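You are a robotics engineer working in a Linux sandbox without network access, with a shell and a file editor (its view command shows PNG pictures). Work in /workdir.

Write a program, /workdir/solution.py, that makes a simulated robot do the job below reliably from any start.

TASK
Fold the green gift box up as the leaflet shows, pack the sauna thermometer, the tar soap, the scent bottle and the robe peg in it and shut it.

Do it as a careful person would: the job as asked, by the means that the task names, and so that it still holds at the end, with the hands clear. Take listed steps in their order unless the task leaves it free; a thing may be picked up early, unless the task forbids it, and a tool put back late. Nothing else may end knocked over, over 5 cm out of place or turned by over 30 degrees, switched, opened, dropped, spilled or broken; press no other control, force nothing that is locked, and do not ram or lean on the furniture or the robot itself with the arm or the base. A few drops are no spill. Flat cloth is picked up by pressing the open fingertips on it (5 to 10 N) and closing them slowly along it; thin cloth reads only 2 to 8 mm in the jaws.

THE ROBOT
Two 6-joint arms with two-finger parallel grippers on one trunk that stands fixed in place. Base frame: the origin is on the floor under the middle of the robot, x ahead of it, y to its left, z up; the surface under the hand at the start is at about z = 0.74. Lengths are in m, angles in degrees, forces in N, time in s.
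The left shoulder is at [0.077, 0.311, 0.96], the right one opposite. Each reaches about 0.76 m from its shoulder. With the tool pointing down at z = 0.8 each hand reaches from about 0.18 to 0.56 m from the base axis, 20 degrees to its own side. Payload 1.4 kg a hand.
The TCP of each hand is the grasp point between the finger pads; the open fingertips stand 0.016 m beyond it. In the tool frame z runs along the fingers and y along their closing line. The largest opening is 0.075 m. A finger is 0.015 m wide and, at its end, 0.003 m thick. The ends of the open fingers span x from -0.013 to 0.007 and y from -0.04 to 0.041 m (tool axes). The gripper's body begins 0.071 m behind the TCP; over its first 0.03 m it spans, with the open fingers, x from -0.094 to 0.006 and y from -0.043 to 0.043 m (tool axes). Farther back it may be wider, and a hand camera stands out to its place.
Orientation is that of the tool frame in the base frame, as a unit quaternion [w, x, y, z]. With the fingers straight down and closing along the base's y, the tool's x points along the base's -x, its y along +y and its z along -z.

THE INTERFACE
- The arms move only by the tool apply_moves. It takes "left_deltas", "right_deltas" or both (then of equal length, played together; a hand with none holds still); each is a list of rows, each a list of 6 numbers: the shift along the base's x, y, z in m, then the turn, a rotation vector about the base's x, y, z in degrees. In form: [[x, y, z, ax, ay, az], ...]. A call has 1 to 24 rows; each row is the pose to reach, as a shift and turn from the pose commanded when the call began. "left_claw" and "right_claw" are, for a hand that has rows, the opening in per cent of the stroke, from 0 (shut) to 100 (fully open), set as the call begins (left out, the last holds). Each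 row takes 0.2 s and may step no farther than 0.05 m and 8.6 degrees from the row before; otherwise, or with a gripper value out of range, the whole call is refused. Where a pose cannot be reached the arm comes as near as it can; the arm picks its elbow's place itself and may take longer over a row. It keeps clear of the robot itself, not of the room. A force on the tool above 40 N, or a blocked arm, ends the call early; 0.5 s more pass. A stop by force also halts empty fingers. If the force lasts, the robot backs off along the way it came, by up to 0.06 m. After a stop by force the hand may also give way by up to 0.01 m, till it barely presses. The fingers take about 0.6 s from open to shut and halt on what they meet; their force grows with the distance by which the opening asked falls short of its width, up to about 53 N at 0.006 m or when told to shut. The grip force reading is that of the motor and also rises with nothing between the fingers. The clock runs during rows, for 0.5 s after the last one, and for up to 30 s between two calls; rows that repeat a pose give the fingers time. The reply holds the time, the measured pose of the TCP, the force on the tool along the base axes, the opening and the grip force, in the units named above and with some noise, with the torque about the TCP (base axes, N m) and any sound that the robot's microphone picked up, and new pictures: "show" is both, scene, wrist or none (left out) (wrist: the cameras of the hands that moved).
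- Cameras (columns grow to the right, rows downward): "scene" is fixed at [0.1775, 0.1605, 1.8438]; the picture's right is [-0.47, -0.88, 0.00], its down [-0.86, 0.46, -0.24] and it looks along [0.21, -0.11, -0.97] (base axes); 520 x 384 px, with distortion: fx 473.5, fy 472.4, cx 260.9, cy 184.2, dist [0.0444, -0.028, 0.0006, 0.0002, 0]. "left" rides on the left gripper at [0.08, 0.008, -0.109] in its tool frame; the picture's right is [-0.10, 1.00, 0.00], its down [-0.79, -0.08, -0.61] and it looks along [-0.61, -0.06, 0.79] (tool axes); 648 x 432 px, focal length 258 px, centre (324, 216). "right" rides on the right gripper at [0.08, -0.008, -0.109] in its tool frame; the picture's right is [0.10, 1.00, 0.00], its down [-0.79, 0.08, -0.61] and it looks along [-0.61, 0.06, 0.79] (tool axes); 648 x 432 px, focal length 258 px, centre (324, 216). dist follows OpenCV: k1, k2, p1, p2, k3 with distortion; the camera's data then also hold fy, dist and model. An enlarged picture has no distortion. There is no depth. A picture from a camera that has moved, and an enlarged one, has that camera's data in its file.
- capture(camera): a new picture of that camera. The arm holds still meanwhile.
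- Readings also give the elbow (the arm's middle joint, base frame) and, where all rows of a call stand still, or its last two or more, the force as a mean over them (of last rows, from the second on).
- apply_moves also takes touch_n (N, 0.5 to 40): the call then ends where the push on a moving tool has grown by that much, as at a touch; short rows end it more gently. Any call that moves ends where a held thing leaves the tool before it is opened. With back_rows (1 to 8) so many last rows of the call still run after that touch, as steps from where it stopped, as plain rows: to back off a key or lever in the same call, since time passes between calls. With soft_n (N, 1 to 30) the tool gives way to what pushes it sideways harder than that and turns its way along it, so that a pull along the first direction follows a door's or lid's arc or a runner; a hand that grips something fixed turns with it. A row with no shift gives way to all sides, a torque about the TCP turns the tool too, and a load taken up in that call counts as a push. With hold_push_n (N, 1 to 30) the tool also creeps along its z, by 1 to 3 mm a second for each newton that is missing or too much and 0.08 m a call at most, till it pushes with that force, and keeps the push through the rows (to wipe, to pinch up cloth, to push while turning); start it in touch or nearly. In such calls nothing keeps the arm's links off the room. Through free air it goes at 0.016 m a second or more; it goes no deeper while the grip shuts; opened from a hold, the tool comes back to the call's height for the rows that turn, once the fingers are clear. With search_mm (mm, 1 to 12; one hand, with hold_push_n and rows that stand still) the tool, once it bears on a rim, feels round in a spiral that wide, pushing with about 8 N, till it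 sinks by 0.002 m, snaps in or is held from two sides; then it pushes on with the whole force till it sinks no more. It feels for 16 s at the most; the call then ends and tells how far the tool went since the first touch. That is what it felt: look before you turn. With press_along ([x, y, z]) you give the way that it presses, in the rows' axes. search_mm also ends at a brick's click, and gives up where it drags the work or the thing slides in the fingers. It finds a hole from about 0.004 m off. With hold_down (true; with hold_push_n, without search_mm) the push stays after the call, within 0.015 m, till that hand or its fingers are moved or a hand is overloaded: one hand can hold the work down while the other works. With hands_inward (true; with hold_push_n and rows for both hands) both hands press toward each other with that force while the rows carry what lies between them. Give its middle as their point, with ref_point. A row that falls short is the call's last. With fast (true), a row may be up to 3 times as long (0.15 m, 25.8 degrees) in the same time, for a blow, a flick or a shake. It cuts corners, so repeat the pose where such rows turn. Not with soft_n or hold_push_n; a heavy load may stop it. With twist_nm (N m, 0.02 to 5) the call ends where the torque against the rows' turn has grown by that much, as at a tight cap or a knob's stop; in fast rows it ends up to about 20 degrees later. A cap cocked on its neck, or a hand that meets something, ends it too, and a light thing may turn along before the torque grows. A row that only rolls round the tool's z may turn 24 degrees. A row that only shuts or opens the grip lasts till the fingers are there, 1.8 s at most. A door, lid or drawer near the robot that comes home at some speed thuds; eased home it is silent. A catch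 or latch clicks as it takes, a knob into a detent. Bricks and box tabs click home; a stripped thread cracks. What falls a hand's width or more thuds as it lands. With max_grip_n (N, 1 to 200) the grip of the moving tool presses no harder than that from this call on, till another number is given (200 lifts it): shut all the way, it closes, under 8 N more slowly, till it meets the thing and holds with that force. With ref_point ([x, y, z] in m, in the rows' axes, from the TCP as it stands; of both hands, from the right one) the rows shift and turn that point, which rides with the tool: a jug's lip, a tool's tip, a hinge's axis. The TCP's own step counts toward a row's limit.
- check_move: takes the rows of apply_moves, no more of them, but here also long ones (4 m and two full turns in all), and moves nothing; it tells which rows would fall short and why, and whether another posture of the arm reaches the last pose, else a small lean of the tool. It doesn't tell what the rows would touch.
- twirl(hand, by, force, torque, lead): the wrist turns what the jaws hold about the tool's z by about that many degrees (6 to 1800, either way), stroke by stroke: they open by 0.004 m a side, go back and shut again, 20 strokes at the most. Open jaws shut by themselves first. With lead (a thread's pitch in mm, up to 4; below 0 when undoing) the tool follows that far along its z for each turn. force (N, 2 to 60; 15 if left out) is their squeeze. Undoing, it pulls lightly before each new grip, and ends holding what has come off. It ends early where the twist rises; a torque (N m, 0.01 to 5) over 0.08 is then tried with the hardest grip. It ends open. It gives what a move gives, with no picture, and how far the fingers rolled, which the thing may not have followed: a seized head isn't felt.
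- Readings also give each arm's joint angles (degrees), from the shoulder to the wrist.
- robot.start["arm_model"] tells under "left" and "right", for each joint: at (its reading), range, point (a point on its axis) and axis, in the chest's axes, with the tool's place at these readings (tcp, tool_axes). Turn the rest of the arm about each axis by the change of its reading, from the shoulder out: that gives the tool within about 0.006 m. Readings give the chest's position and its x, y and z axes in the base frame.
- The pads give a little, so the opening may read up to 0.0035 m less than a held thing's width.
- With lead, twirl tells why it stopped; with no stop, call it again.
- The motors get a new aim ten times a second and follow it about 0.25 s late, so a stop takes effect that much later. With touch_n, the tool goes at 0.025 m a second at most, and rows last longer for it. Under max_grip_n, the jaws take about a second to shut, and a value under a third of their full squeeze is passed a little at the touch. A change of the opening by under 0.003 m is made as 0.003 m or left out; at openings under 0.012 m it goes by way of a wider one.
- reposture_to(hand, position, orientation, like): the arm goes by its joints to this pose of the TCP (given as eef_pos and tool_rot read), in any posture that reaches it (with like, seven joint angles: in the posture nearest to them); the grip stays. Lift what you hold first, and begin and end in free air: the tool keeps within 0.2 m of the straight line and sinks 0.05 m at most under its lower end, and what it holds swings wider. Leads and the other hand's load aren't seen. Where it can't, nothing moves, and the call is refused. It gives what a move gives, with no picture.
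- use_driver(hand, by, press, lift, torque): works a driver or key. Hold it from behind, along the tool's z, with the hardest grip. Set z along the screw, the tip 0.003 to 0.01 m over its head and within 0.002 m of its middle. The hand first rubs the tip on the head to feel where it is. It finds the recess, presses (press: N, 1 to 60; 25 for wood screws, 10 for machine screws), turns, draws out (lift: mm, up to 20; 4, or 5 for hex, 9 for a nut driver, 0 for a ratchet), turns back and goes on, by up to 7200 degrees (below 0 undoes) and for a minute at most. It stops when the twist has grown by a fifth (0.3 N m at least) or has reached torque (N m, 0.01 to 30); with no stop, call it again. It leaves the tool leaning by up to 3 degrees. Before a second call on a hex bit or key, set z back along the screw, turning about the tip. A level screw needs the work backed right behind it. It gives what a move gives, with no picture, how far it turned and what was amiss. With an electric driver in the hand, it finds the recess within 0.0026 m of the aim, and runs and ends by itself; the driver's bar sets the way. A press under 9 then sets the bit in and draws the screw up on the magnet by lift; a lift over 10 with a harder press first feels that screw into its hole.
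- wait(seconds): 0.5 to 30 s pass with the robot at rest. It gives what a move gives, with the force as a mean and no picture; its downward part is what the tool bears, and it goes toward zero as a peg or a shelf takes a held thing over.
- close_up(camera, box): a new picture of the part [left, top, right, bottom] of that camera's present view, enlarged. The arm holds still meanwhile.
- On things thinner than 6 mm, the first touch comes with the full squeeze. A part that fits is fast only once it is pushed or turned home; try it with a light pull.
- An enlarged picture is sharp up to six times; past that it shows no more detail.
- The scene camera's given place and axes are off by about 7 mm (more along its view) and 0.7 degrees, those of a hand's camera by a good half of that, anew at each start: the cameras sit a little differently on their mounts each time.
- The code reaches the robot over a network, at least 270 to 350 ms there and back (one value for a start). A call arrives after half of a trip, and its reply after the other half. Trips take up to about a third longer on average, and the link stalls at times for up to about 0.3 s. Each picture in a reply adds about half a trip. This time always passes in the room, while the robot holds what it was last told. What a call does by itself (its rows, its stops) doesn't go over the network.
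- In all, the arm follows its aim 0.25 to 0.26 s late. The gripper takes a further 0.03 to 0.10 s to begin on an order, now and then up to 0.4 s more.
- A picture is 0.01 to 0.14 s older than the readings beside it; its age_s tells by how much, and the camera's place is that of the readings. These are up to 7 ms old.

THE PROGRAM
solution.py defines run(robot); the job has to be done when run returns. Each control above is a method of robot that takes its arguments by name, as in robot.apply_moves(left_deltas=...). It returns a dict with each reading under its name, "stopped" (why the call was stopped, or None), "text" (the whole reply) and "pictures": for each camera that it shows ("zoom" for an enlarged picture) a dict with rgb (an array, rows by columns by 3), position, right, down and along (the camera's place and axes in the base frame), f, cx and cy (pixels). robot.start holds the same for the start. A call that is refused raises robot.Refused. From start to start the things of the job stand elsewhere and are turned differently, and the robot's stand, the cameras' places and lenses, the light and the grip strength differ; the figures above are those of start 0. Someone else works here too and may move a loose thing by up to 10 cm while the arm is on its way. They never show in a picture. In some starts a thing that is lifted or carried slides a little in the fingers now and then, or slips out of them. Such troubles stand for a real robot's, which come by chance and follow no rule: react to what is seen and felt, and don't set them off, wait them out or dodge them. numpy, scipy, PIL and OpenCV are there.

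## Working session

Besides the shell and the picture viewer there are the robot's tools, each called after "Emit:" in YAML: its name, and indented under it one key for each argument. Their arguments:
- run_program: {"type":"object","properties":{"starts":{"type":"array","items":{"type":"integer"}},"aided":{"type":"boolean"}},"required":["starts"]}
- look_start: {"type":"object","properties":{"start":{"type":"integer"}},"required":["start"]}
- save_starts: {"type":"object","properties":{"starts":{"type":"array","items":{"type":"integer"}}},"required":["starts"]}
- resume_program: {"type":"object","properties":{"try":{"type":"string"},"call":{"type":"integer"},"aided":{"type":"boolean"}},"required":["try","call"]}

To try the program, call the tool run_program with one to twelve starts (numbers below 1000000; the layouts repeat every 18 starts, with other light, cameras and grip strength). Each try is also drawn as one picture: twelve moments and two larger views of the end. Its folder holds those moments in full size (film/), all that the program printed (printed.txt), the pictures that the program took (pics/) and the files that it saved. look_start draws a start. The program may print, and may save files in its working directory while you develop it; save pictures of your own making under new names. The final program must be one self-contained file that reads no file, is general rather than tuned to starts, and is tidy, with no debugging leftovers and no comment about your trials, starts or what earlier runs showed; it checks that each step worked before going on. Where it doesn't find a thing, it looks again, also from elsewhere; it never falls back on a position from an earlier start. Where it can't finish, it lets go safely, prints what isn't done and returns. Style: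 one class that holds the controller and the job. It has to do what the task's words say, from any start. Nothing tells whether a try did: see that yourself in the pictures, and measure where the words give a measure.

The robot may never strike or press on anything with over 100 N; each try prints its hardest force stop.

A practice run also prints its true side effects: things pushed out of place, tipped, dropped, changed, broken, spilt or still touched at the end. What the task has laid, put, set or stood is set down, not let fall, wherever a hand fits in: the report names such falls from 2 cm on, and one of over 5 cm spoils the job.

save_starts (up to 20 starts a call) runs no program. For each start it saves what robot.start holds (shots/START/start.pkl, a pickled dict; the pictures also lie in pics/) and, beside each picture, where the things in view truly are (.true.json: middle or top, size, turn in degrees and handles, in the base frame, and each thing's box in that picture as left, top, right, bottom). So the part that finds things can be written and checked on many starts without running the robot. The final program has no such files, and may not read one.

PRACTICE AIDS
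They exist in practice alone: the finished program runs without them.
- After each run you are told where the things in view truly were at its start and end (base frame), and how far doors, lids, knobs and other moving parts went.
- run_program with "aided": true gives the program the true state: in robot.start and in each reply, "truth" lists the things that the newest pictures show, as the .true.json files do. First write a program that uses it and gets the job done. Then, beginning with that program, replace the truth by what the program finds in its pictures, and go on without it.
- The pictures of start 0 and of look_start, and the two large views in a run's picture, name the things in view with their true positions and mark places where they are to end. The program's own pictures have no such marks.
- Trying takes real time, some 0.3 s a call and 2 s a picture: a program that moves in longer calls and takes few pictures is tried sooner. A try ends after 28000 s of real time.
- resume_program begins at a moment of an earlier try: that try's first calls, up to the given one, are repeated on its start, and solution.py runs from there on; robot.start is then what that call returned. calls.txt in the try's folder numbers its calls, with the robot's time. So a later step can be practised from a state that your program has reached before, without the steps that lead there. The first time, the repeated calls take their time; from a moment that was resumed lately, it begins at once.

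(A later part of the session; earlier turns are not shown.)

```bash
cd /workdir && cat src/35_things.py src/40_handle.py
```

```text
    # ------------------------------------------------------------------ seeing the things

    @staticmethod
    def toned(photo):
        """Where a photo shows green card, and its tones with wood in place of the card."""
        if not hasattr(photo, 'card'):
            photo.card = np.float32(greenness(photo.rgb) > .04)
            photo.tones = tones(np.where(photo.card[..., None], WOOD, photo.rgb))
        return photo.card, photo.tones

    def likeness(self, look, photo, guesses, blur, distance):
        """How well a photo shows a thing's looks at each guess (x, y, yaw), with details under blur left out."""
        (card, image), grain = self.toned(photo), distance / FOCAL
        image = cv2.GaussianBlur(image, (0, 0), blur / grain)
        known = sample(cv2.GaussianBlur(look.image, (0, 0), 1000 * np.hypot(blur, .8 * grain)), look.spots)
        sin, cos = sincos(guesses[:, 2])
        turns = np.array([[cos, sin], [-sin, cos]]).transpose(2, 0, 1) * np.diag(self.flip)[:2, None]
        points = look.points[:, :2] @ turns + guesses[:, None, :2]
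        points = np.dstack([points, np.broadcast_to(TABLE + look.points[:, 2], points.shape[:2])])
        pixels = np.clip(project(apply(inverse(self.camera(photo)), points)), -99, 999)
        seen, card = np.float32(in_picture(pixels) * sample(self.unhidden(photo), pixels)), sample(card, pixels)
        weights = (seen * look.weights)[..., None]
        weights /= weights.sum(1, keepdims=True) + 1e-6
        found, known = ((part - (part * weights).sum(1, keepdims=True)) * np.sqrt(weights)
                        for part in (sample(image, pixels), known))
        match = 2 * (found * known).sum((1, 2)) / ((found ** 2 + known ** 2).sum((1, 2)) + .004)
        match += .1 * card[:, ~look.own].mean(1) - .7 * np.maximum(card[:, look.own].mean(1) - .1, 0)
        return match * np.minimum(.4 + .8 * seen[:, look.own].mean(1), 1)

    def refine(self, name, photo, guess):
        """The likeness and the guess (x, y, yaw) at which a photo shows the thing best, near a first guess."""
        steps = np.array(list(product((-1, 0, 1), (-1, 0, 1), (0,) if THINGS[name].round else (-1500, 0, 1500))))
        eye = apply(inverse(on_table(*guess) @ self.flip), self.camera(photo)[:3, 3])
        look = looks(THINGS[name], eye, 2)
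        for size in (.004, .004, .003, .002, .0012, .0007, .0004):
            scores = self.likeness(look, photo, guess + steps * size, .001 + .6 * size, np.linalg.norm(eye))
            guess = guess + steps[scores.argmax()] * size
        return scores.max(), guess

    def spot_thing(self, name, photo, area):
        """The likeness and the guess (x, y, yaw) at which a photo shows the thing best, in an area of cells."""
        model, eye, light = THINGS[name], self.camera(photo)[:3, 3], self.toned(photo)[1][..., 0]
        contrast = cv2.GaussianBlur(np.abs(light - cv2.blur(light, (61, 61))), (0, 0), 7)
        contrast, seen = self.from_above(photo, contrast, .022)
        steep = eye[2] - TABLE > .48 * np.linalg.norm(eye - GRID, axis=2)
        contrast = (contrast * (seen & area & steep))[::2, ::2].ravel()
        if not contrast.any():
            return 0, np.zeros(3)
        places = GRID[::2, ::2, :2].reshape(-1, 2)[np.argsort(-contrast)[:min(1000, np.count_nonzero(contrast))]]
        guesses = np.array([[*place, yaw] for place in places for yaw in range(0, 1 if model.round else 360, 15)])
        look = looks(model, Z, 5)
        scores = np.concatenate([self.likeness(look, photo, part, .0025, 1.25 * (eye[2] - TABLE))
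                                 for part in np.array_split(guesses, 1 + len(guesses) // 2000)])
        found = []
        for _ in range(5):
            guess = guesses[scores.argmax()]
            scores[(np.abs(guesses - guess) < [.02, .02, 40]).all(1)] = -1
            found.append(self.refine(name, photo, guess))
        return max(found, key=lambda entry: entry[0])

    def find_thing(self, name, photos, around=None):
        """The thing's pose on the table or around a place, or None."""
        area = self.room > 0 if around is None else np.linalg.norm(GRID - around, axis=2) < .14
        for other, place in self.things.items():
            if other != name and place is not None:
                area &= np.linalg.norm(GRID - place[:3, 3], axis=2) > .03
        scores, guesses = map(np.array, zip(*(self.spot_thing(name, photo, area) for photo in photos)))
        near = np.linalg.norm(guesses[:, None, :2] - guesses[:, :2], axis=2) < .03
        best = np.argmax(near @ np.maximum(scores - .66, 0) ** 2 + scores / 1000)
        self.last_score = scores[best]
        return on_table(*guesses[best]) if scores[best] > .68 else None

    def search(self, names, photos=None):
        """Notes where these things lie; those that one survey doesn't show are sought in others."""
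        photos = photos or self.survey()
        for further in (True, False, None):
            self.things.update({name: self.find_thing(name, photos) for name in names})
            names = [name for name in names if self.things[name] is None]
            if not names or further is None:
                break
            photos = self.survey(further)
            self.map_table(photos)
        if names:
            raise Unfinished(f'the {names[0]} is nowhere to be seen')

    # ------------------------------------------------------------------ placing the box

    def over_box(self, place, yaw=0, tilt=0, toward=0):
        """A hand's pose at a place in the box frame; the turns count from the box's far side."""
        return self.box @ tool(place, yaw + 180, tilt, toward + 180)

    def outermost_aims(self, station):
        """The hands and their aims that need the most room at a station."""
        for name, recipe in EDGES.items():
            if recipe.station == station:
                nip, sweep = self.crease(name, *recipe.nip[1:]), self.crease(name, *recipe.sweep[1:])
                yield from ((recipe.nip[0], self.pad(nip, -1, -.018, CARD, .065, roll, (0, -22))) for roll in (3, -26))
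                yield recipe.sweep[0], self.pad(sweep, 1, sweep.length + .008, 0, STROKE, recipe.rolls[0], (0, -1))
                yield OTHER[recipe.sweep[0]], pushing(self.holding(recipe), -Z * recipe.force)
        for name, (hand, _) in EARS.items():
            if name.split()[0] + ' ears' == station:
                yield from ((hand, self.at_ear(name, *where)) for where in ((-45, 0, .022), (-15,), (0,), (30,), (90,), (150,)))
                yield OTHER[hand], pushing(self.steadying(OTHER[hand]), -Z * 15)

    def lack_of_room(self, hand, aim):
        """How much room a hand lacks at an aim: to the leaflet, to the platform or in its own joints."""
        joints = self.solve(hand, aim[0], spare=3)
        if joints is None:
            return .05
        return max(.012 - self.off_leaflet(self.body(hand, joints)),
                   1.5 * (.02 - self.off_platform(hand, self.ahead(hand, joints, aim[1]))),
                   (joints[2] - 150) / 500, (45 - joints[2]) / 1000,
                   (apart(self.forward(hand, joints), aim[0])[1] - 6) / 1000)

    def plan_station(self, station):
        """The pose nearest to the wished one at which the box rests on the table and the hands have room."""
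        (wish, angles), now = STATIONS[station], self.box
        frames = panel_frames(angles)
        corners = np.vstack([apply(frames[name], face) for name, (face, _) in zip(PANELS, POLYGONS)])
        props = [(x, y, 0) for x, y in (*product((-.08, .08), (-.07, .07)), (0, .2), (0, -.17))]
        changes = (np.array(list(np.ndindex(31, 21, 9))) - [22, 10, 4]) * [.005, .015, 4]
        costs = ((changes / (.01, .03, 4)) ** 2).sum(1)
        best, least = None, np.inf
        for cost, change in zip(np.sort(costs), changes[np.argsort(costs)]):
            self.box = on_table(*wish + change)
            lacks = chain([.022 - self.room[cells(apply(self.box, props))].min(),
                           .008 - self.off_leaflet(np.pad(apply(self.box, corners), ((0, 0), (0, 1))))],
                          starmap(self.lack_of_room, self.outermost_aims(station)))
            while cost < least and (lack := next(lacks, None)) is not None:
                cost += (max(lack, 0) / .0015) ** 2
            if cost < least:
                best, least = self.box, cost
        self.box = now
        return best

    def plan_slide(self, hand, end):
        """A pose in the box frame at which a hand can slide the flat blank to its end pose, or None."""
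        halfway = blend(self.box, end, .5)
        spots = (.26, .22, .17) if hand == R else (-.04,) if self.angles['front wall'] > 10 else (-.15, -.1, -.04)
        for tilt, y, x in product((0, 20, 35), spots, (0, -.05, .05)):
            place = apply(halfway, [x, y, CARD + .007 * sincos(tilt)[0]])
            yaw = heading(place - SHOULDER[hand])
            touch = inverse(halfway) @ tool(place, yaw, tilt, yaw)
            if all(self.reaches(hand, box @ touch, .025) and self.room[cells((box @ touch)[:3, 3])] > .015
                   for box in (self.box, end)):
                return touch
        return None

    def slide_blank(self, target):
        """Slides the flat blank toward a pose under the shut fingertips, of both hands if they reach."""
        distance, angle = apart(self.box, target)
        most = min(1.2, .13 / (distance + .004 * angle))
        for hands, part in product(((L, R), (L,), (R,)), (most, most / 2, most / 4)):
            end = blend(self.box, target, part)
            touches = {hand: self.plan_slide(hand, end) for hand in hands}
            if all(touch is not None for touch in touches.values()):
                break
        else:
            raise RuntimeError('no hand can slide the box')
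        starts, ends = ({hand: box @ touch for hand, touch in touches.items()} for box in (self.box, end))
        shifts = {hand: (ends[hand] - starts[hand])[:3, 3] for hand in hands}
        longest = np.linalg.norm(list(shifts.values()), axis=1).max()
        presses = {hand: -Z * (2 + 4 * np.linalg.norm(shifts[hand]) / longest) for hand in hands}
        forces = {hand: presses[hand] + 3.2 * shifts[hand] / longest for hand in hands}
        self.approach(starts, dict.fromkeys(hands, 0))
        self.move({hand: [lifted(starts[hand], .004), pushing(starts[hand], presses[hand])] for hand in hands},
                  step=.02, ramp=3)
        self.move({hand: [pushing(blend(self.box, end, part) @ touches[hand], forces[hand]) for part in (0, .25, .5, .75, 1)]
                   for hand in hands}, step=.008, turn=3, hold=1)
        self.box = blend(self.box, end, .8)
        self.move({hand: [pushing(aim, presses[hand]), aim, self.raised(hand, aim, .07)] for hand, aim in ends.items()},
                  step=.02)

    def wall_grip(self, name, *where):
        """A hand's pose astride a wall that stands."""
        sin, cos = sincos(self.angles[name])
        return self.pad(self.crease(name, *where), 1, .024 * cos / sin - .003 * (name == 'front wall'), .024, 0, 0)[0]

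    def shift_box(self, target):
        """Slides the box toward a pose, by one of its walls where a hand can grip one."""
        walls = ['front wall'] if self.angles['inner wall'] > 75 else [name for name in SIDES_UP if self.angles[name] > 70]
        for part, lean, hand, wall, along, finger in product((1, .5, .25), (0, 17, -17), SIDE, walls, (0, -.045, .045), (1, -1)):
            start, end = self.wall_grip(wall, along, finger, lean), blend(self.box, target, part)
            stops = [blend(self.box, end, part) @ inverse(self.box) @ start for part in (0, .33, .67, 1)]
            if all(self.reaches(hand, lifted(stop, up), .005) for stop in stops[::3] for up in (0, .04)):
                break
        else:
            return self.slide_blank(target)
        self.approach({hand: start}, {hand: .03})
        self.go(hand, start)
        self.go(hand, start, jaw=0, grip=25, hold=2)
        self.go(hand, *stops, step=.015, turn=3, hold=1)
        self.box = end
        self.go(hand, stops[-1], stops[-1], jaw=.028, grip=200, hold=2)
        self.go(hand, self.raised(hand, stops[-1], .08), step=.02)

    def place_box(self, station):
        target = self.stations[station]
        self.achieve(None, lambda: self.shift_box(target), lambda: np.less(apart(self.box, target), (.006, 2.5)).all(), 8)

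    def approach(self, aims, jaws, height=.07):
        """Brings hands over their aims at the box; a hand with no aim goes aside."""
        self.travel({hand: self.raised(hand, aims[hand], height) if hand in aims else self.rest(hand)
                     for hand in SIDE}, jaws, hold=1)
        self.check_box(next(iter(aims)))

    # ------------------------------------------------------------------ handling the things

    def packed(self, name):
        x, y, _ = apply(inverse(self.box), self.things[name][:3, 3])
        return abs(x) < .1 and abs(y) < .08 and self.angles['inner wall'] > 60

    def free_room(self, name):
        """For each cell, how much room the thing would have there."""
        room = np.minimum(self.room, ndimage.distance_transform_edt(1 - self.footprint(self.box, self.angles)) * CELL)
        for other, place in self.things.items():
            if other != name:
                room = np.minimum(room, np.linalg.norm(GRID - place[:3, 3], axis=2) - THINGS[other].radius)
        return room - THINGS[name].radius

    def plan_carry(self, name, targets, lift, tilts):
        """The best hand, its pose in the thing's frame, the thing's goal and the lift, or None."""
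        model, place, plans = THINGS[name], self.things[name], []
        for tilt, yaw, hand in product(tilts, range(0, 360, 30 if model.round else 180), SIDE):
            def reachable(frame):
                return all(self.reaches(hand, lifted(frame @ grip, up)) for up in (0, lift))

            grip = tool(model.grip + Z * .007 * abs(sincos(tilt)[0]), yaw, tilt, yaw)
            if np.linalg.norm(place[:3, 3] - SHOULDER[hand]) < .62 and reachable(place):
                twist = np.abs(self.solve(hand, place @ grip) - self.arms[hand].home)[5] / 400
                for cost, spot, turn in targets(hand):
                    goal = pose(rotation(Z * (turn - yaw)), spot)
                    if reachable(goal):
                        plans.append((cost + abs(tilt) / 100 + twist, hand, grip, goal, lift))
                        break
        return min(plans, key=lambda plan: plan[0])[1:] if plans else None

    def plan_pull(self, name):
        """The hand, and its pose on top of a thing that no hand can grip."""
        top = apply(self.things[name], THINGS[name].grip * [2, 0, 0] + Z * THINGS[name].top)
        for tilt, hand, turn in product((20, 0, -20, 30, -35, 40, 50), SIDE, (0, -25, 25, -50, 50)):
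            yaw = heading(top - SHOULDER[hand]) + turn
            touch = tool(top, yaw, tilt, yaw) @ shift(-.007 * np.sign(tilt), 0, 0)
            if self.reaches(hand, touch, 0) and self.reaches(hand, lifted(touch, .04), 0):
                return hand, inverse(self.things[name]) @ touch, None, .04
        raise Unfinished(f'the {name} lies out of reach')

    def pull(self, name, hand, touch):
        """Draws a thing nearer under the shut fingertips."""
        start = self.things[name][:3, 3]
        room = self.free_room(name)

        def cost(end):
            squeeze = np.maximum(.01 - room[cells(np.linspace(start, end, 8)[2:])], 0)
            return abs(np.linalg.norm(end - SHOULDER[hand]) - .42) + 4 * squeeze.mean() + 4 * squeeze[-1]

        ends = [start + rotation(Z * turn) @ X * far for turn in range(0, 360, 15) for far in (.06, .1, .14, .18)]
        end = next(end for end in sorted(ends, key=cost) + [start] if self.reaches(hand, shift(*end - start) @ touch, 0))
        aim, drag = shift(*end - start) @ touch, 1.5 * unit(end - start + Z * 1e-4)
        self.go(hand, lifted(touch, .006), touch, pushing(touch, -4 * Z), jaw=0, ramp=2)
        self.go(hand, pushing(touch, drag - 4 * Z), pushing(aim, drag - 4 * Z), aim, lifted(aim, .04), step=.01)
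        self.things[name] = shift(*end - start) @ self.things[name]

    def carry(self, name, hand, grip, goal, lift):
        model, start = THINGS[name], self.things[name] @ grip
        self.go(hand, lifted(start, .035), start, jaw=model.width + .026)
        self.go(hand, start, jaw=0, grip=25, hold=3)
        if abs(self.arms[hand].width - model.width) > .007:
            raise RuntimeError(f'the {name} is not in the fingers')
        grip = lifted(grip, self.tip(hand)[2, 3] - start[2, 3])
        end = goal @ grip
        self.go(hand, lifted(start, lift))
        self.travel({hand: lifted(end, lift)}, height=end[2, 3] - TABLE + lift, grip=None, step=.025, hold=2)
        self.things[name] = goal
        self.set_down(hand, shift(*-self.slip(name, hand, grip)) @ end)

    def slip(self, name, hand, grip):
        """How far a held thing is seen to be from where the fingers should hold it."""
        due = self.tip(hand) @ inverse(grip)
        score, seen = self.refine(name, self.photo(hand, due[2, 3] - TABLE), np.r_[due[:2, 3], heading(due[:, 0])])
        self.last_score = score
        return np.r_[seen[:2] - due[:2, 3], 0] * (score > .58)

    def set_down(self, hand, end):
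        """Lowers a held thing till it stands, a little aside if it meets something on the way, and lets it go."""
        for aside in ((0, 0), (0, -.005), (0, .005), (.005, 0), (-.005, 0), (0, 0)):
            spot = shift(*self.box[:3, :2] @ aside) @ end
            self.go(hand, lifted(spot, .033), lifted(spot, .008), step=.012, hold=1)
            if self.tip(hand)[2, 3] < end[2, 3] + .017:
                break
            self.go(hand, lifted(spot, .033))
        self.go(hand, pushing(spot, -2 * Z), step=.004, hold=1)
        self.go(hand, spot, jaw=self.arms[hand].width + .009, grip=200, hold=2)
        self.go(hand, lifted(spot, .03), self.raised(hand, spot, .08), step=.012)

    def parking(self, name, hand):
        """Free spots off the box's way for a thing: the cost, the place and the hand's yaw there."""
        reach = np.linalg.norm(GRID - SHOULDER[hand], axis=2)
        cost = (np.linalg.norm(GRID - self.things[name][:3, 3], axis=2) / 4 + 3 * np.maximum(reach - .42, 0)
                + 8 * np.maximum(.05 - self.free_room(name), 0) + 9 * (reach < .27)
                + 9 * ((GRID[..., 0] < .29) & (np.abs(GRID[..., 1]) < .53))
                + 20 * np.maximum(THINGS[name].radius + .055 - self.aside, 0))[::5, ::5].ravel()
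        places = GRID[::5, ::5].reshape(-1, 3)
        return [(cost[index], places[index], heading(places[index] - SHOULDER[hand])) for index in np.argsort(cost)[:25]]

    def bring(self, name, slot=None):
        """Takes a thing to its slot, else to a free spot, else draws it nearer; it is looked at before and after."""
        for _ in range(4):
            place = self.things[name]
            hand, grip, goal, lift = (slot and self.plan_carry(name, slot, .066, (0, 15))
                                      or self.plan_carry(name, cache(partial(self.parking, name)), .042, (0, -15, 15, 30, -30, 40))
                                      or self.plan_pull(name))
            self.travel({hand: self.raised(hand, place @ grip, .09), OTHER[hand]: self.rest(OTHER[hand])},
                        {hand: STROKE}, hold=2)
            self.look_at(name, hand)
            if (np.less(apart(place, self.things[name]), (.02, 15)).all()
                    and all(self.solve(hand, lifted(self.things[name] @ grip, up)) is not None for up in (0, lift))):
                break
        else:
            raise RuntimeError(f'the {name} is seen in another place each time')
        if goal is None:
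            self.pull(name, hand, self.things[name] @ grip)
        else:
            self.carry(name, hand, grip, goal, lift)
        self.go(hand, self.raised(hand, self.goal(hand), .12), jaw=STROKE, hold=2)
        self.look_at(name, hand)

    def look_at(self, name, hand):
        """Notes where a thing lies that should be under a hand."""
        place = self.find_thing(name, [self.photo(hand)], self.things[name][:3, 3])
        if place is None:
            self.search([name])
        else:
            self.things[name] = place

    def clear_table(self):
        """Moves the things aside that lie where the box will be worked on."""
        stops = [self.box, *self.stations.values()]
        used = sum(self.footprint(blend(start, end, part), angles) for part in (.25, .5, .75, 1)
                   for start, end, (_, angles) in zip(stops, stops[1:], STATIONS.values()))
        self.aside = ndimage.distance_transform_edt(used == 0) * CELL

        def margin(name):
            return self.aside[cells(self.things[name][:3, 3])] - THINGS[name].radius

        for name in sorted(THINGS, key=margin, reverse=True):
            self.achieve(f'the {name} is in the way', lambda: self.bring(name), lambda: margin(name) > .035, look=False)

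    def pack(self, name):
        def slot(hand):
            yaw = heading(-self.box[:, 0]) - (0 if THINGS[name].round else 90 * SIDE[hand])
            return [(0, apply(self.box, [*SLOTS[name], CARD]), yaw)]

        def done():
            place = inverse(self.box) @ self.things[name]
            askew = 0 if THINGS[name].round else abs(place[0, 0])
            return np.linalg.norm(place[:2, 3] - SLOTS[name]) < .014 and askew < .3

        self.loose = []
        self.achieve(f'the {name} is not packed', lambda: self.bring(name, slot), done)
```

```bash
cd /workdir && cat src/60_lid.py src/70_job.py src/90_run.py; cat dev/har.py; cat solution.py
```

```text
    # ------------------------------------------------------------------ the lid

    @staticmethod
    def on_lid(back, lid, along, gap):
        """A spot off the lid's outer face with the back wall and the lid at these angles, and the way in."""
        frame = panel_frames({'back wall': back, 'lid': lid})['lid']
        return apply(frame, [0, PANELS['lid'].pivot[1] + along, -gap]), frame[:3, 2]

    def at_lid(self, place, tilt, force):
        return pushing(self.over_box(place, 0, tilt, 90), self.box[:3, :3] @ force)

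    def behind_lid(self, back, lid, force=2, gap=0):
        """An aim that pushes on the lid's outer face near its end; the lower the lid, the flatter the hand."""
        tilt = np.clip(113 - back - lid, 20, 62)
        place, inward = self.on_lid(back, lid, .132, gap + .002 + .00045 * max(0, 108 - tilt - back - lid))
        return self.at_lid(place, tilt, inward * force - Z * .7 * (back > 80))

    def raise_lid(self):
        """Gives the back wall its first fold: the right hand lifts the flap while the left holds the front wall."""
        def swing(back, force=0, flap=None):
            flap = flap or np.interp(back, (0, 55), (80, 48))
            frame = panel_frames({'back wall': back, 'flap': flap})['flap']
            return self.at_lid(apply(frame, [0, PANELS['flap'].pivot[1] + .013, CARD / 2]), 90 - back - flap,
                               rotation(X * back) @ [0, force, force])

        self.place_box('lid')
        wall = self.wall_grip('front wall')
        self.approach({L: wall, R: swing(0)[0]}, {L: .028, R: .05})
        self.move({L: [wall], R: [shift(*self.box[:3, 1] * .005) @ swing(0)[0]]}, step=.02)
        self.go(L, wall, jaw=0, grip=200, hold=2)
        self.go(R, swing(0), jaw=0, hold=4)
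        self.go(R, swing(3, 1.5), *(swing(back, 2) for back in (10, 20, 35, 45, 55)), step=.025, hold=3)
        rest = swing(17, 0, 57)[0]
        self.go(R, swing(45, 1), swing(30, 0, 55), rest, step=.025)
        self.go(R, rest, jaw=.04, grip=200, hold=3)
        self.go(R, rest @ shift(0, 0, -.04), shift(*self.box[:3, :3] @ [0, .06, .06]) @ rest)
        self.go(L, wall, wall, wall, lifted(wall, .06), jaw=.0225, step=.02)
        self.angles['back wall'] = 15

    def shut_lid(self):
        """Lowers the lid with the right hand and tucks its flap behind the front wall with the left."""
        def span(lid, force=3.5, brace=0, along=.0635, tilt=None):
            place, inward = self.on_lid(90, lid, along, .001)
            tilt = tilt or np.degrees(np.arccos((.0835 - place[1]) / STROKE))
            return pushing(self.over_box(place, 0, tilt, 90) @ shift(0, -STROKE / 2, 0),
                           self.box[:3, :3] @ (inward * force - Y * brace), apply(self.box, place))

        def before(y, z):
            return self.over_box([0, y, z], 0, 50, -90)

        def tuck(lid, flap, force=0, along=.031, gap=0):
            frame = panel_frames({'back wall': 90, 'lid': lid, 'flap': flap})['flap']
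            return pushing(before(*apply(frame, [0, PANELS['flap'].pivot[1] + along, -CARD / 2 - gap])[1:]),
                           self.box[:3, :3] @ [0, force, -.2 * force])

        behind, back, lid = self.behind_lid, self.angles['back wall'], self.angles['lid']
        start = [shift(*self.box[:3, 1] * out) @ behind(back, lid, gap=.005)[0] for out in (.08, .05, 0)]
        brace = self.over_box([0, -.083, .045], 0, 40, -90) @ shift(0, -.006, 0)
        self.approach({L: brace @ shift(0, 0, -.025), R: start[0]}, {L: .012, R: 0})
        self.move({L: [brace @ shift(0, 0, -.025), brace], R: start[1:2]})
        self.go(L, pushing(brace, [0, -3, -10]), ramp=5)
        stops = ((25, 5, 1), (40, 10, 1), (55, 15, 1.5), (70, 20, 1.5), (85, 25), (90, 34), (90, 45), (90, 56))
        self.go(R, start[2], *(behind(*stop) for stop in stops if sum(stop[:2]) > min(back + lid, 130)))
        self.go(R, span(50, 2, along=.11, tilt=30), jaw=STROKE, step=.03)
        self.go(R, span(50, along=.05, tilt=30), span(52, along=.05, tilt=40), span(54), step=.01)
        self.go(L, brace, brace @ shift(0, 0, -.03), jaw=.018, ramp=5)
        self.go(L, before(-.125, .095), jaw=0)
        self.go(R, span(60), span(68), hold=1)
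        self.angles.update({'back wall': 90, 'lid': 67})
        self.check_box(L, ['lid'])
        lid = self.angles['lid']
        if abs(lid - 67) > 12:
            raise RuntimeError('the lid has not come down')
        self.loose = ['back wall', 'lid', 'flap']
        self.go(L, tuck(lid, 35, gap=.008), tuck(lid, 50, 1), step=.008)
        for stops in (((65, 3), (80, 5)), ((95, 6.5), (112, 7.5))):
            self.move({L: [tuck(lid, *stop) for stop in stops], R: [span(68, brace=force) for _, force in stops]},
                      step=.005, hold=2)
        self.move({L: [tuck(75, 110, 7.5, .027), tuck(81, 105, 7, .018)], R: [span(76, 5, 7), span(83, 6, 6)]},
                  step=.004, hold=1)
        self.move({L: [tuck(81, 100, 0, .018), before(-.1, .07), before(-.14, .1)], R: [span(84, 6)]}, ramp=4)
        self.go(R, span(88, 8), span(90, 12), hold=2, ramp=3)
        self.go(R, span(90, 0), span(80, 0), shift(*self.box[:3, :3] @ [0, .14, .1]) @ span(80, 0)[0])
        self.angles.update({'back wall': 90, 'lid': 92, 'flap': 88})

    def close_lid(self):
        def act():
            if self.angles['back wall'] + self.angles['lid'] < 12:
                return self.raise_lid()
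            return self.shut_lid()

        self.loose = ['back wall', 'lid']
        self.achieve('the lid is not shut', act, lambda: self.angles['back wall'] + self.angles['lid'] > 175, tries=6)

    # ------------------------------------------------------------------ the job

    def attempt(self, act):
        """Does something, and lets go if it goes wrong; tells whether it went well."""
        try:
            act()
            return True
        except RuntimeError as trouble:
            self.note(trouble)
            self.let_go()
            return False

    def insist(self, act):
        if not any(self.attempt(act) for _ in range(3)):
            raise Unfinished('the arms are hindered')

    def achieve(self, failure, act, done, tries=5, look=True):
        """Acts and looks again till something is done; with no failure named, the job goes on without it."""
        for _ in range(tries):
            if done():
                return
            self.attempt(act)
            if look:
                self.insist(self.observe)
        if failure and not done():
            raise Unfinished(failure)

    def note(self, trouble):
        print('Trying again:', trouble)

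    def locate_blank(self):
        """Finds the blank and the leaflet roughly; gives the photos that show them."""
        for further in (False, True, False):
            survey = self.survey(further)
            self.box = self.find_blank(survey)
            if self.box is not None:
                self.leaflet = self.find_leaflet(survey)
                return survey
        raise Unfinished('the flat box is nowhere to be seen')

    def look_around(self):
        """Finds the blank, calibrates the arms on it, and maps the table."""
        survey = self.locate_blank()
        if self.box[1, 1] > 0:
            self.leaflet = None
            self.set_up_arms(mirrored=True)
            self.let_go()
            survey = self.locate_blank()
        chance = np.random.default_rng(0)
        for last in (False, False, True):
            self.park(L, R)
            photos = [photo for hand in SIDE for photo in self.blank_photos(hand, 10, chance)]
            agreeing = [self.calibrate(photos, most) for most in (60, 30, 8)]
            if agreeing[-1] >= 17 or last:
                break
            survey = self.locate_blank()
        self.first_box, self.leaflet = self.box, self.find_leaflet(survey)
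        self.map_table(survey + photos)
        self.search(list(THINGS), survey)
        self.stations = {station: self.plan_station(station) for station in STATIONS}

    def steps(self):
        return [self.look_around, self.clear_table, self.observe,
                partial(self.fold_edge, 'far side'), partial(self.fold_edge, 'near side'),
                partial(self.fold_ears, 'far'), partial(self.fold_ears, 'near'), self.fold_front,
                partial(self.fold_edge, 'far wing'), partial(self.fold_edge, 'near wing'), partial(self.fold_edge, 'flap'),
                partial(self.place_box, 'lid'), *(partial(self.pack, name) for name in THINGS),
                self.close_lid, partial(self.park, L, R)]

    def run(self):
        try:
            for step in self.steps():
                self.insist(step)
        except (Unfinished, self.robot.Refused) as trouble:
            self.let_go()
            print('The job is not finished:', trouble)


def run(robot):
    BoxPacker(robot).run()
"""development harness: logging, truth, checkpoints"""
import sys, pickle, time, os, traceback
sys.path.insert(0,'/workdir/dev')
from sol import *
np.set_printoptions(precision=4,suppress=True,linewidth=200,formatter={'int':str})
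TN={'front wall':'front wall','wall top':'wall top','inner wall':'inner wall','back wall':'back wall','lid':'lid','lid flap':'flap'}
for a,b in (('right','near'),('left','far')):
    for k in ('side','front ear','back ear'): TN[f'{a} {k}']=f'{b} {k}'
    TN[f'{a} lid wing']=f'{b} wing'
def short(k): return 'front' if k=='front wall' else ''.join(w[0] for w in k.split()) if ' ' in k else k
class Wrap:
    def __init__(s,robot): s._r=robot; s.n=0; s.start=robot.start; s.Refused=robot.Refused; s.truth={}; s.fresh=set(); s.f=open('log.txt','w'); s.t=robot.start.get('t',0); s.note(robot.start)
    def note(s,r):
        T=r.get('truth') or []
        if T: s.fresh=set()
        for t in T: k=t['name'].replace('green gift box ',''); s.truth[k]=t; s.fresh.add(k)
        s.t=r.get('t',s.t)
    def log(s,*a): print(f'[{s.n} {s.t:.0f}s]',*a,file=s.f,flush=True)
    def __getattr__(s,k):
        f=getattr(s._r,k)
        def g(**a):
            s.n+=1; r=f(**a); s.note(r)
            if k in('apply_moves','wait','reposture_to'):
                ex=[l for l in r['text'].split('\n') if not l.startswith(('t:','left_','right_','chest','left joints','right joints','stops so far'))]
                if ex: s.log('TEXT',ex,'rows',len(a.get('left_deltas',a.get('right_deltas',[]))),where())
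            return r
        return g
def where(): return '>'.join(f'{f.name}:{f.lineno}' for f in traceback.extract_stack() if f.filename.endswith('sol.py') and f.name not in('send','move','go','run','attempt','insist'))
class Dev(BoxPacker):
    def __init__(s,robot,src=None):
        w=Wrap(robot); s.shots=[]; s.W=np.eye(4)
        if src:
            d=pickle.load(open(f'/workdir/runs/{src}.pkl','rb')); w.n=d.pop('_n'); t=d.pop('_truth'); t.update(w.truth); w.truth=t
            s.__dict__.update(d); s.robot=w; fix(s)
        else: super().__init__(w)
    def log(s,*a): s.robot.log(*a)
    def mark(s,tag):
        d={k:v for k,v in s.__dict__.items() if k not in('robot','shots')}; d['_n']=s.robot.n; d['_truth']=s.robot.truth
        d['reply']={k:v for k,v in s.reply.items() if k!='pictures'}
        pickle.dump(d,open(tag+'.pkl','wb')); s.log('MARK',tag)
    def tangles(s):
        o={}
        for k,v in TN.items():
            if s.mirrored: v=v.replace('near','@').replace('far','near').replace('@','far')
            if k in s.robot.truth: o[v]=s.robot.truth[k]['now']
        return o
    def tbox(s,raw=False):
        T=s.robot.truth; b=T['green gift box']; ang={v:T[k]['now'] for k,v in TN.items() if k in T}; F=panel_frames(ang)
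        P=[[0,0]];Q=[b['centre'][:2]]; B=on_table(*b['centre'][:2],b['yaw'])
        for k,v in TN.items():
            if k in s.robot.fresh and 'ear' not in k and 'wing' not in k:
                P.append(apply(F[v],PANELS[v].pivot)[:2]); Q.append(T[k]['pivot'][:2])
        if len(P)>2:
            P=np.array(P);Q=np.array(Q); p=P-P.mean(0);q=Q-Q.mean(0); a=heading([(p*q).sum(),(p[:,0]*q[:,1]-p[:,1]*q[:,0]).sum()])
            B=on_table(*(Q.mean(0)-rotation(Z*a)[:2,:2]@P.mean(0)),a)
        if s.mirrored: B=MIRROR@B@np.diag([-1.,1,1,1])
        return B if raw else s.W@B
    def tthing(s,k):
        t=s.robot.truth[k]; T=pose(rotation(Z*t['yaw']),t['centre'])
        return s.W@s.flip@T@s.flip
    def align(s): s.W=s.box@inverse(s.tbox(True)); s.log('align',s.W[:2,3]*1000,round(heading(s.W[:,0]),2))
    def photo(s,hand,level=0):
        p=super().photo(hand,level); aided=bool(s.robot.truth)
        s.shots.append(dict(level=level,hand=hand,rgb=cv2.imencode('.jpg',np.clip(p.rgb+.5,0,255).astype(np.uint8),[cv2.IMWRITE_JPEG_QUALITY,97,cv2.IMWRITE_JPEG_SAMPLING_FACTOR,cv2.IMWRITE_JPEG_SAMPLING_FACTOR_444])[1],posture=p.posture,where=where(),n=s.robot.n,cam=s.camera(p),box=s.box,angles=dict(s.angles),loose=list(s.loose),
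            goal=s.goal(hand),tip=s.tip(hand),dq=p.posture[0]+s.arms[hand].offset-s.arms[hand].joints,lean=s.arms[hand].lean,width=s.arms[hand].width,
            **(dict(tbox=s.tbox(True),tangles=s.tangles(),truth=dict(s.robot.truth),fresh=set(s.robot.fresh)) if aided else {})))
        return p
    USE_TRUTH=False
    def state(s,a=None):
        a=a or s.tangles(); B=s.tbox()
        return f"box {B[0,3]:.3f},{B[1,3]:.3f},{heading(B[:,0])%360:.0f} "+' '.join(f'{short(k)}={v:.0f}' for k,v in a.items() if abs(v)>.5)
    def trace(s,tag):
        if s.robot.truth: s.log(tag,s.state(),'e',*[((s.tip(h)-s.goal(h))[:3,3]@s.box[:3,:3]*1000).round().astype(int) for h in (L,R)])
    watch=None
    def send(s,paths,options):
        try: super().send(paths,options)
        finally:
            if 'travel' not in where():
                w=where().split('>'); w=(['dev:0']+[x for x in w if x and not x.startswith(('go_front','step','<lambda','achieve','hold_down','lift_off'))])[-1]; extra=''
                if s.robot.truth and s.box is not None:
                    a=s.tangles(); old=getattr(s,'was',{}); s.was=a
                    extra=' '.join(f'{short(k)}={v:.0f}' for k,v in a.items() if abs(v-old.get(k,0))>1.5 or k in (s.watch or ()))+' b'+str((inverse(s.box)@s.tbox())[:2,3].__mul__(1000).round().astype(int))
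                s.log('~',w[:4]+w.split(':')[1][-2:],extra,*[f"{h[0]}{((s.tip(h)-s.goal(h))[:3,3]@s.box[:3,:3]*1000).round().astype(int)}w{s.arms[h].width*1000:.0f}" for h in paths if s.box is not None])
    def note(s,t): s.log('TROUBLE',t,'|','>'.join(f'{f.name}:{f.lineno}' for f in traceback.extract_tb(t.__traceback__)))
    def calibrate(s,photos,most):
        r=super().calibrate(photos,most); e=np.sort(s.last_errors); s.log('cal',len(e),r,e[[len(e)//2,-2,-1]].round(1))
        if s.robot.truth: s.align()
        return r
    clicks=0; loose=[]
    def measure(s,photos,names):
        before=s.box; super().measure(photos,names); aided=bool(s.robot.truth)
        if not aided:
            if names!=(): s.log('seen',f"{s.box[0,3]:.3f},{s.box[1,3]:.3f},{heading(s.box[:,0])%360:.0f}",' '.join(f'{short(k)}={v:.0f}' for k,v in s.angles.items() if k in names))
            return
        d=inverse(s.tbox())@s.box; a=s.tangles(); e=f'{d[0,3]*1000:.0f},{d[1,3]*1000:.0f},{heading(d[:,0]):.1f}'
        if names==():
            if np.linalg.norm(d[:2,3])>.004: s.log('check err',e)
            if s.USE_TRUTH: s.box=s.tbox()
            return
        last=getattr(s,'shown',{}); s.shown=a; B=s.tbox()
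        s.log(f'seen {B[0,3]:.3f},{B[1,3]:.3f},{heading(B[:,0])%360:.0f} e{e}',' '.join(f'{short(k)}={v:.0f}'+(f'({s.angles[k]-v:+.0f})' if abs(s.angles[k]-v)>2.5 else '') for k,v in a.items() if k in names and (abs(v-last.get(k,0))>2 or abs(s.angles[k]-v)>3.5)))
        if s.USE_TRUTH: s.box=s.tbox(); s.angles.update(a)
    def find_thing(s,name,photos,*around):
        F=super().find_thing(name,photos,*around); e=''
        if F is not None and name in s.robot.truth: d=inverse(s.tthing(name))@F; e=f"err {d[0,3]*1000:.0f},{d[1,3]*1000:.0f},{heading(d[:,0]):.0f} at {F[0,3]:.2f},{F[1,3]:.2f} tilt {s.robot.truth[name]['tilt']}"
        s.log('thing',name[-6:],len(photos),f'{s.last_score:.2f}',e); return F
    def slip(s,name,hand,grip):
        v=super().slip(name,hand,grip); s.log('slip',round(s.last_score,2),(v@s.box[:3,:3]*1000).round(1)); return v
    def play(s,last=99,first=None):
        first=getattr(s,'step',0) if first is None else first
        for i,step in enumerate(s.steps()):
            if first<=i<=last: s.step=i; s.insist(step); s.step=i+1; s.mark(f's{i}')
    def save(s):
        s.mark('end')
        pickle.dump(s.shots,open('shots.pkl','wb'))
def fix(b):
    for p in getattr(b,'overview',[]): p.__dict__.setdefault('level',0)
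    for a in b.arms.values(): a.limits[2,0]=LEAST_ELBOW
def load(run,tag='end'):
    d=pickle.load(open(f'/workdir/runs/{run}/{tag}.pkl','rb')); b=Dev.__new__(Dev); b.__dict__.update(d); fix(b)
    S=pickle.load(open(f'/workdir/runs/{run}/shots.pkl','rb'))
    for x in S: x['rgb']=cv2.imdecode(x['rgb'],1).astype(np.float32)
    return b,[SimpleNamespace(**{'level':0,**x}) for x in S]
def source(robot):
    import glob,re
    t=robot.start['t']
    if t<1: return None
    for f in sorted(glob.glob('/workdir/runs/*/log.txt'))[::-1]:
        for m in list(re.finditer(r'^\[\d+ (\d+)s\] MARK (\w+)',open(f).read(),re.M))[::-1]:
            if abs(int(m[1])-t)<3:
                p=f[14:-7]+m[2]; r=pickle.load(open(f'/workdir/runs/{p}.pkl','rb'))['reply']
                if all(np.abs(np.subtract(r[k],robot.start[k])).max()<.002 for k in('left_eef_pos','right_eef_pos')): return p
    raise Exception('no checkpoint')
def guarded(robot,job,src=None,cls=Dev):
    src=src or source(robot)
    b=cls(robot,src)
    try: job(b)
    except Exception: b.log(traceback.format_exc()); print(traceback.format_exc().split('\n')[-2])
    finally: b.save()
import sys; sys.path.insert(0,'/workdir/dev')
from har import *
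def run(robot): guarded(robot, lambda b:b.play())
```

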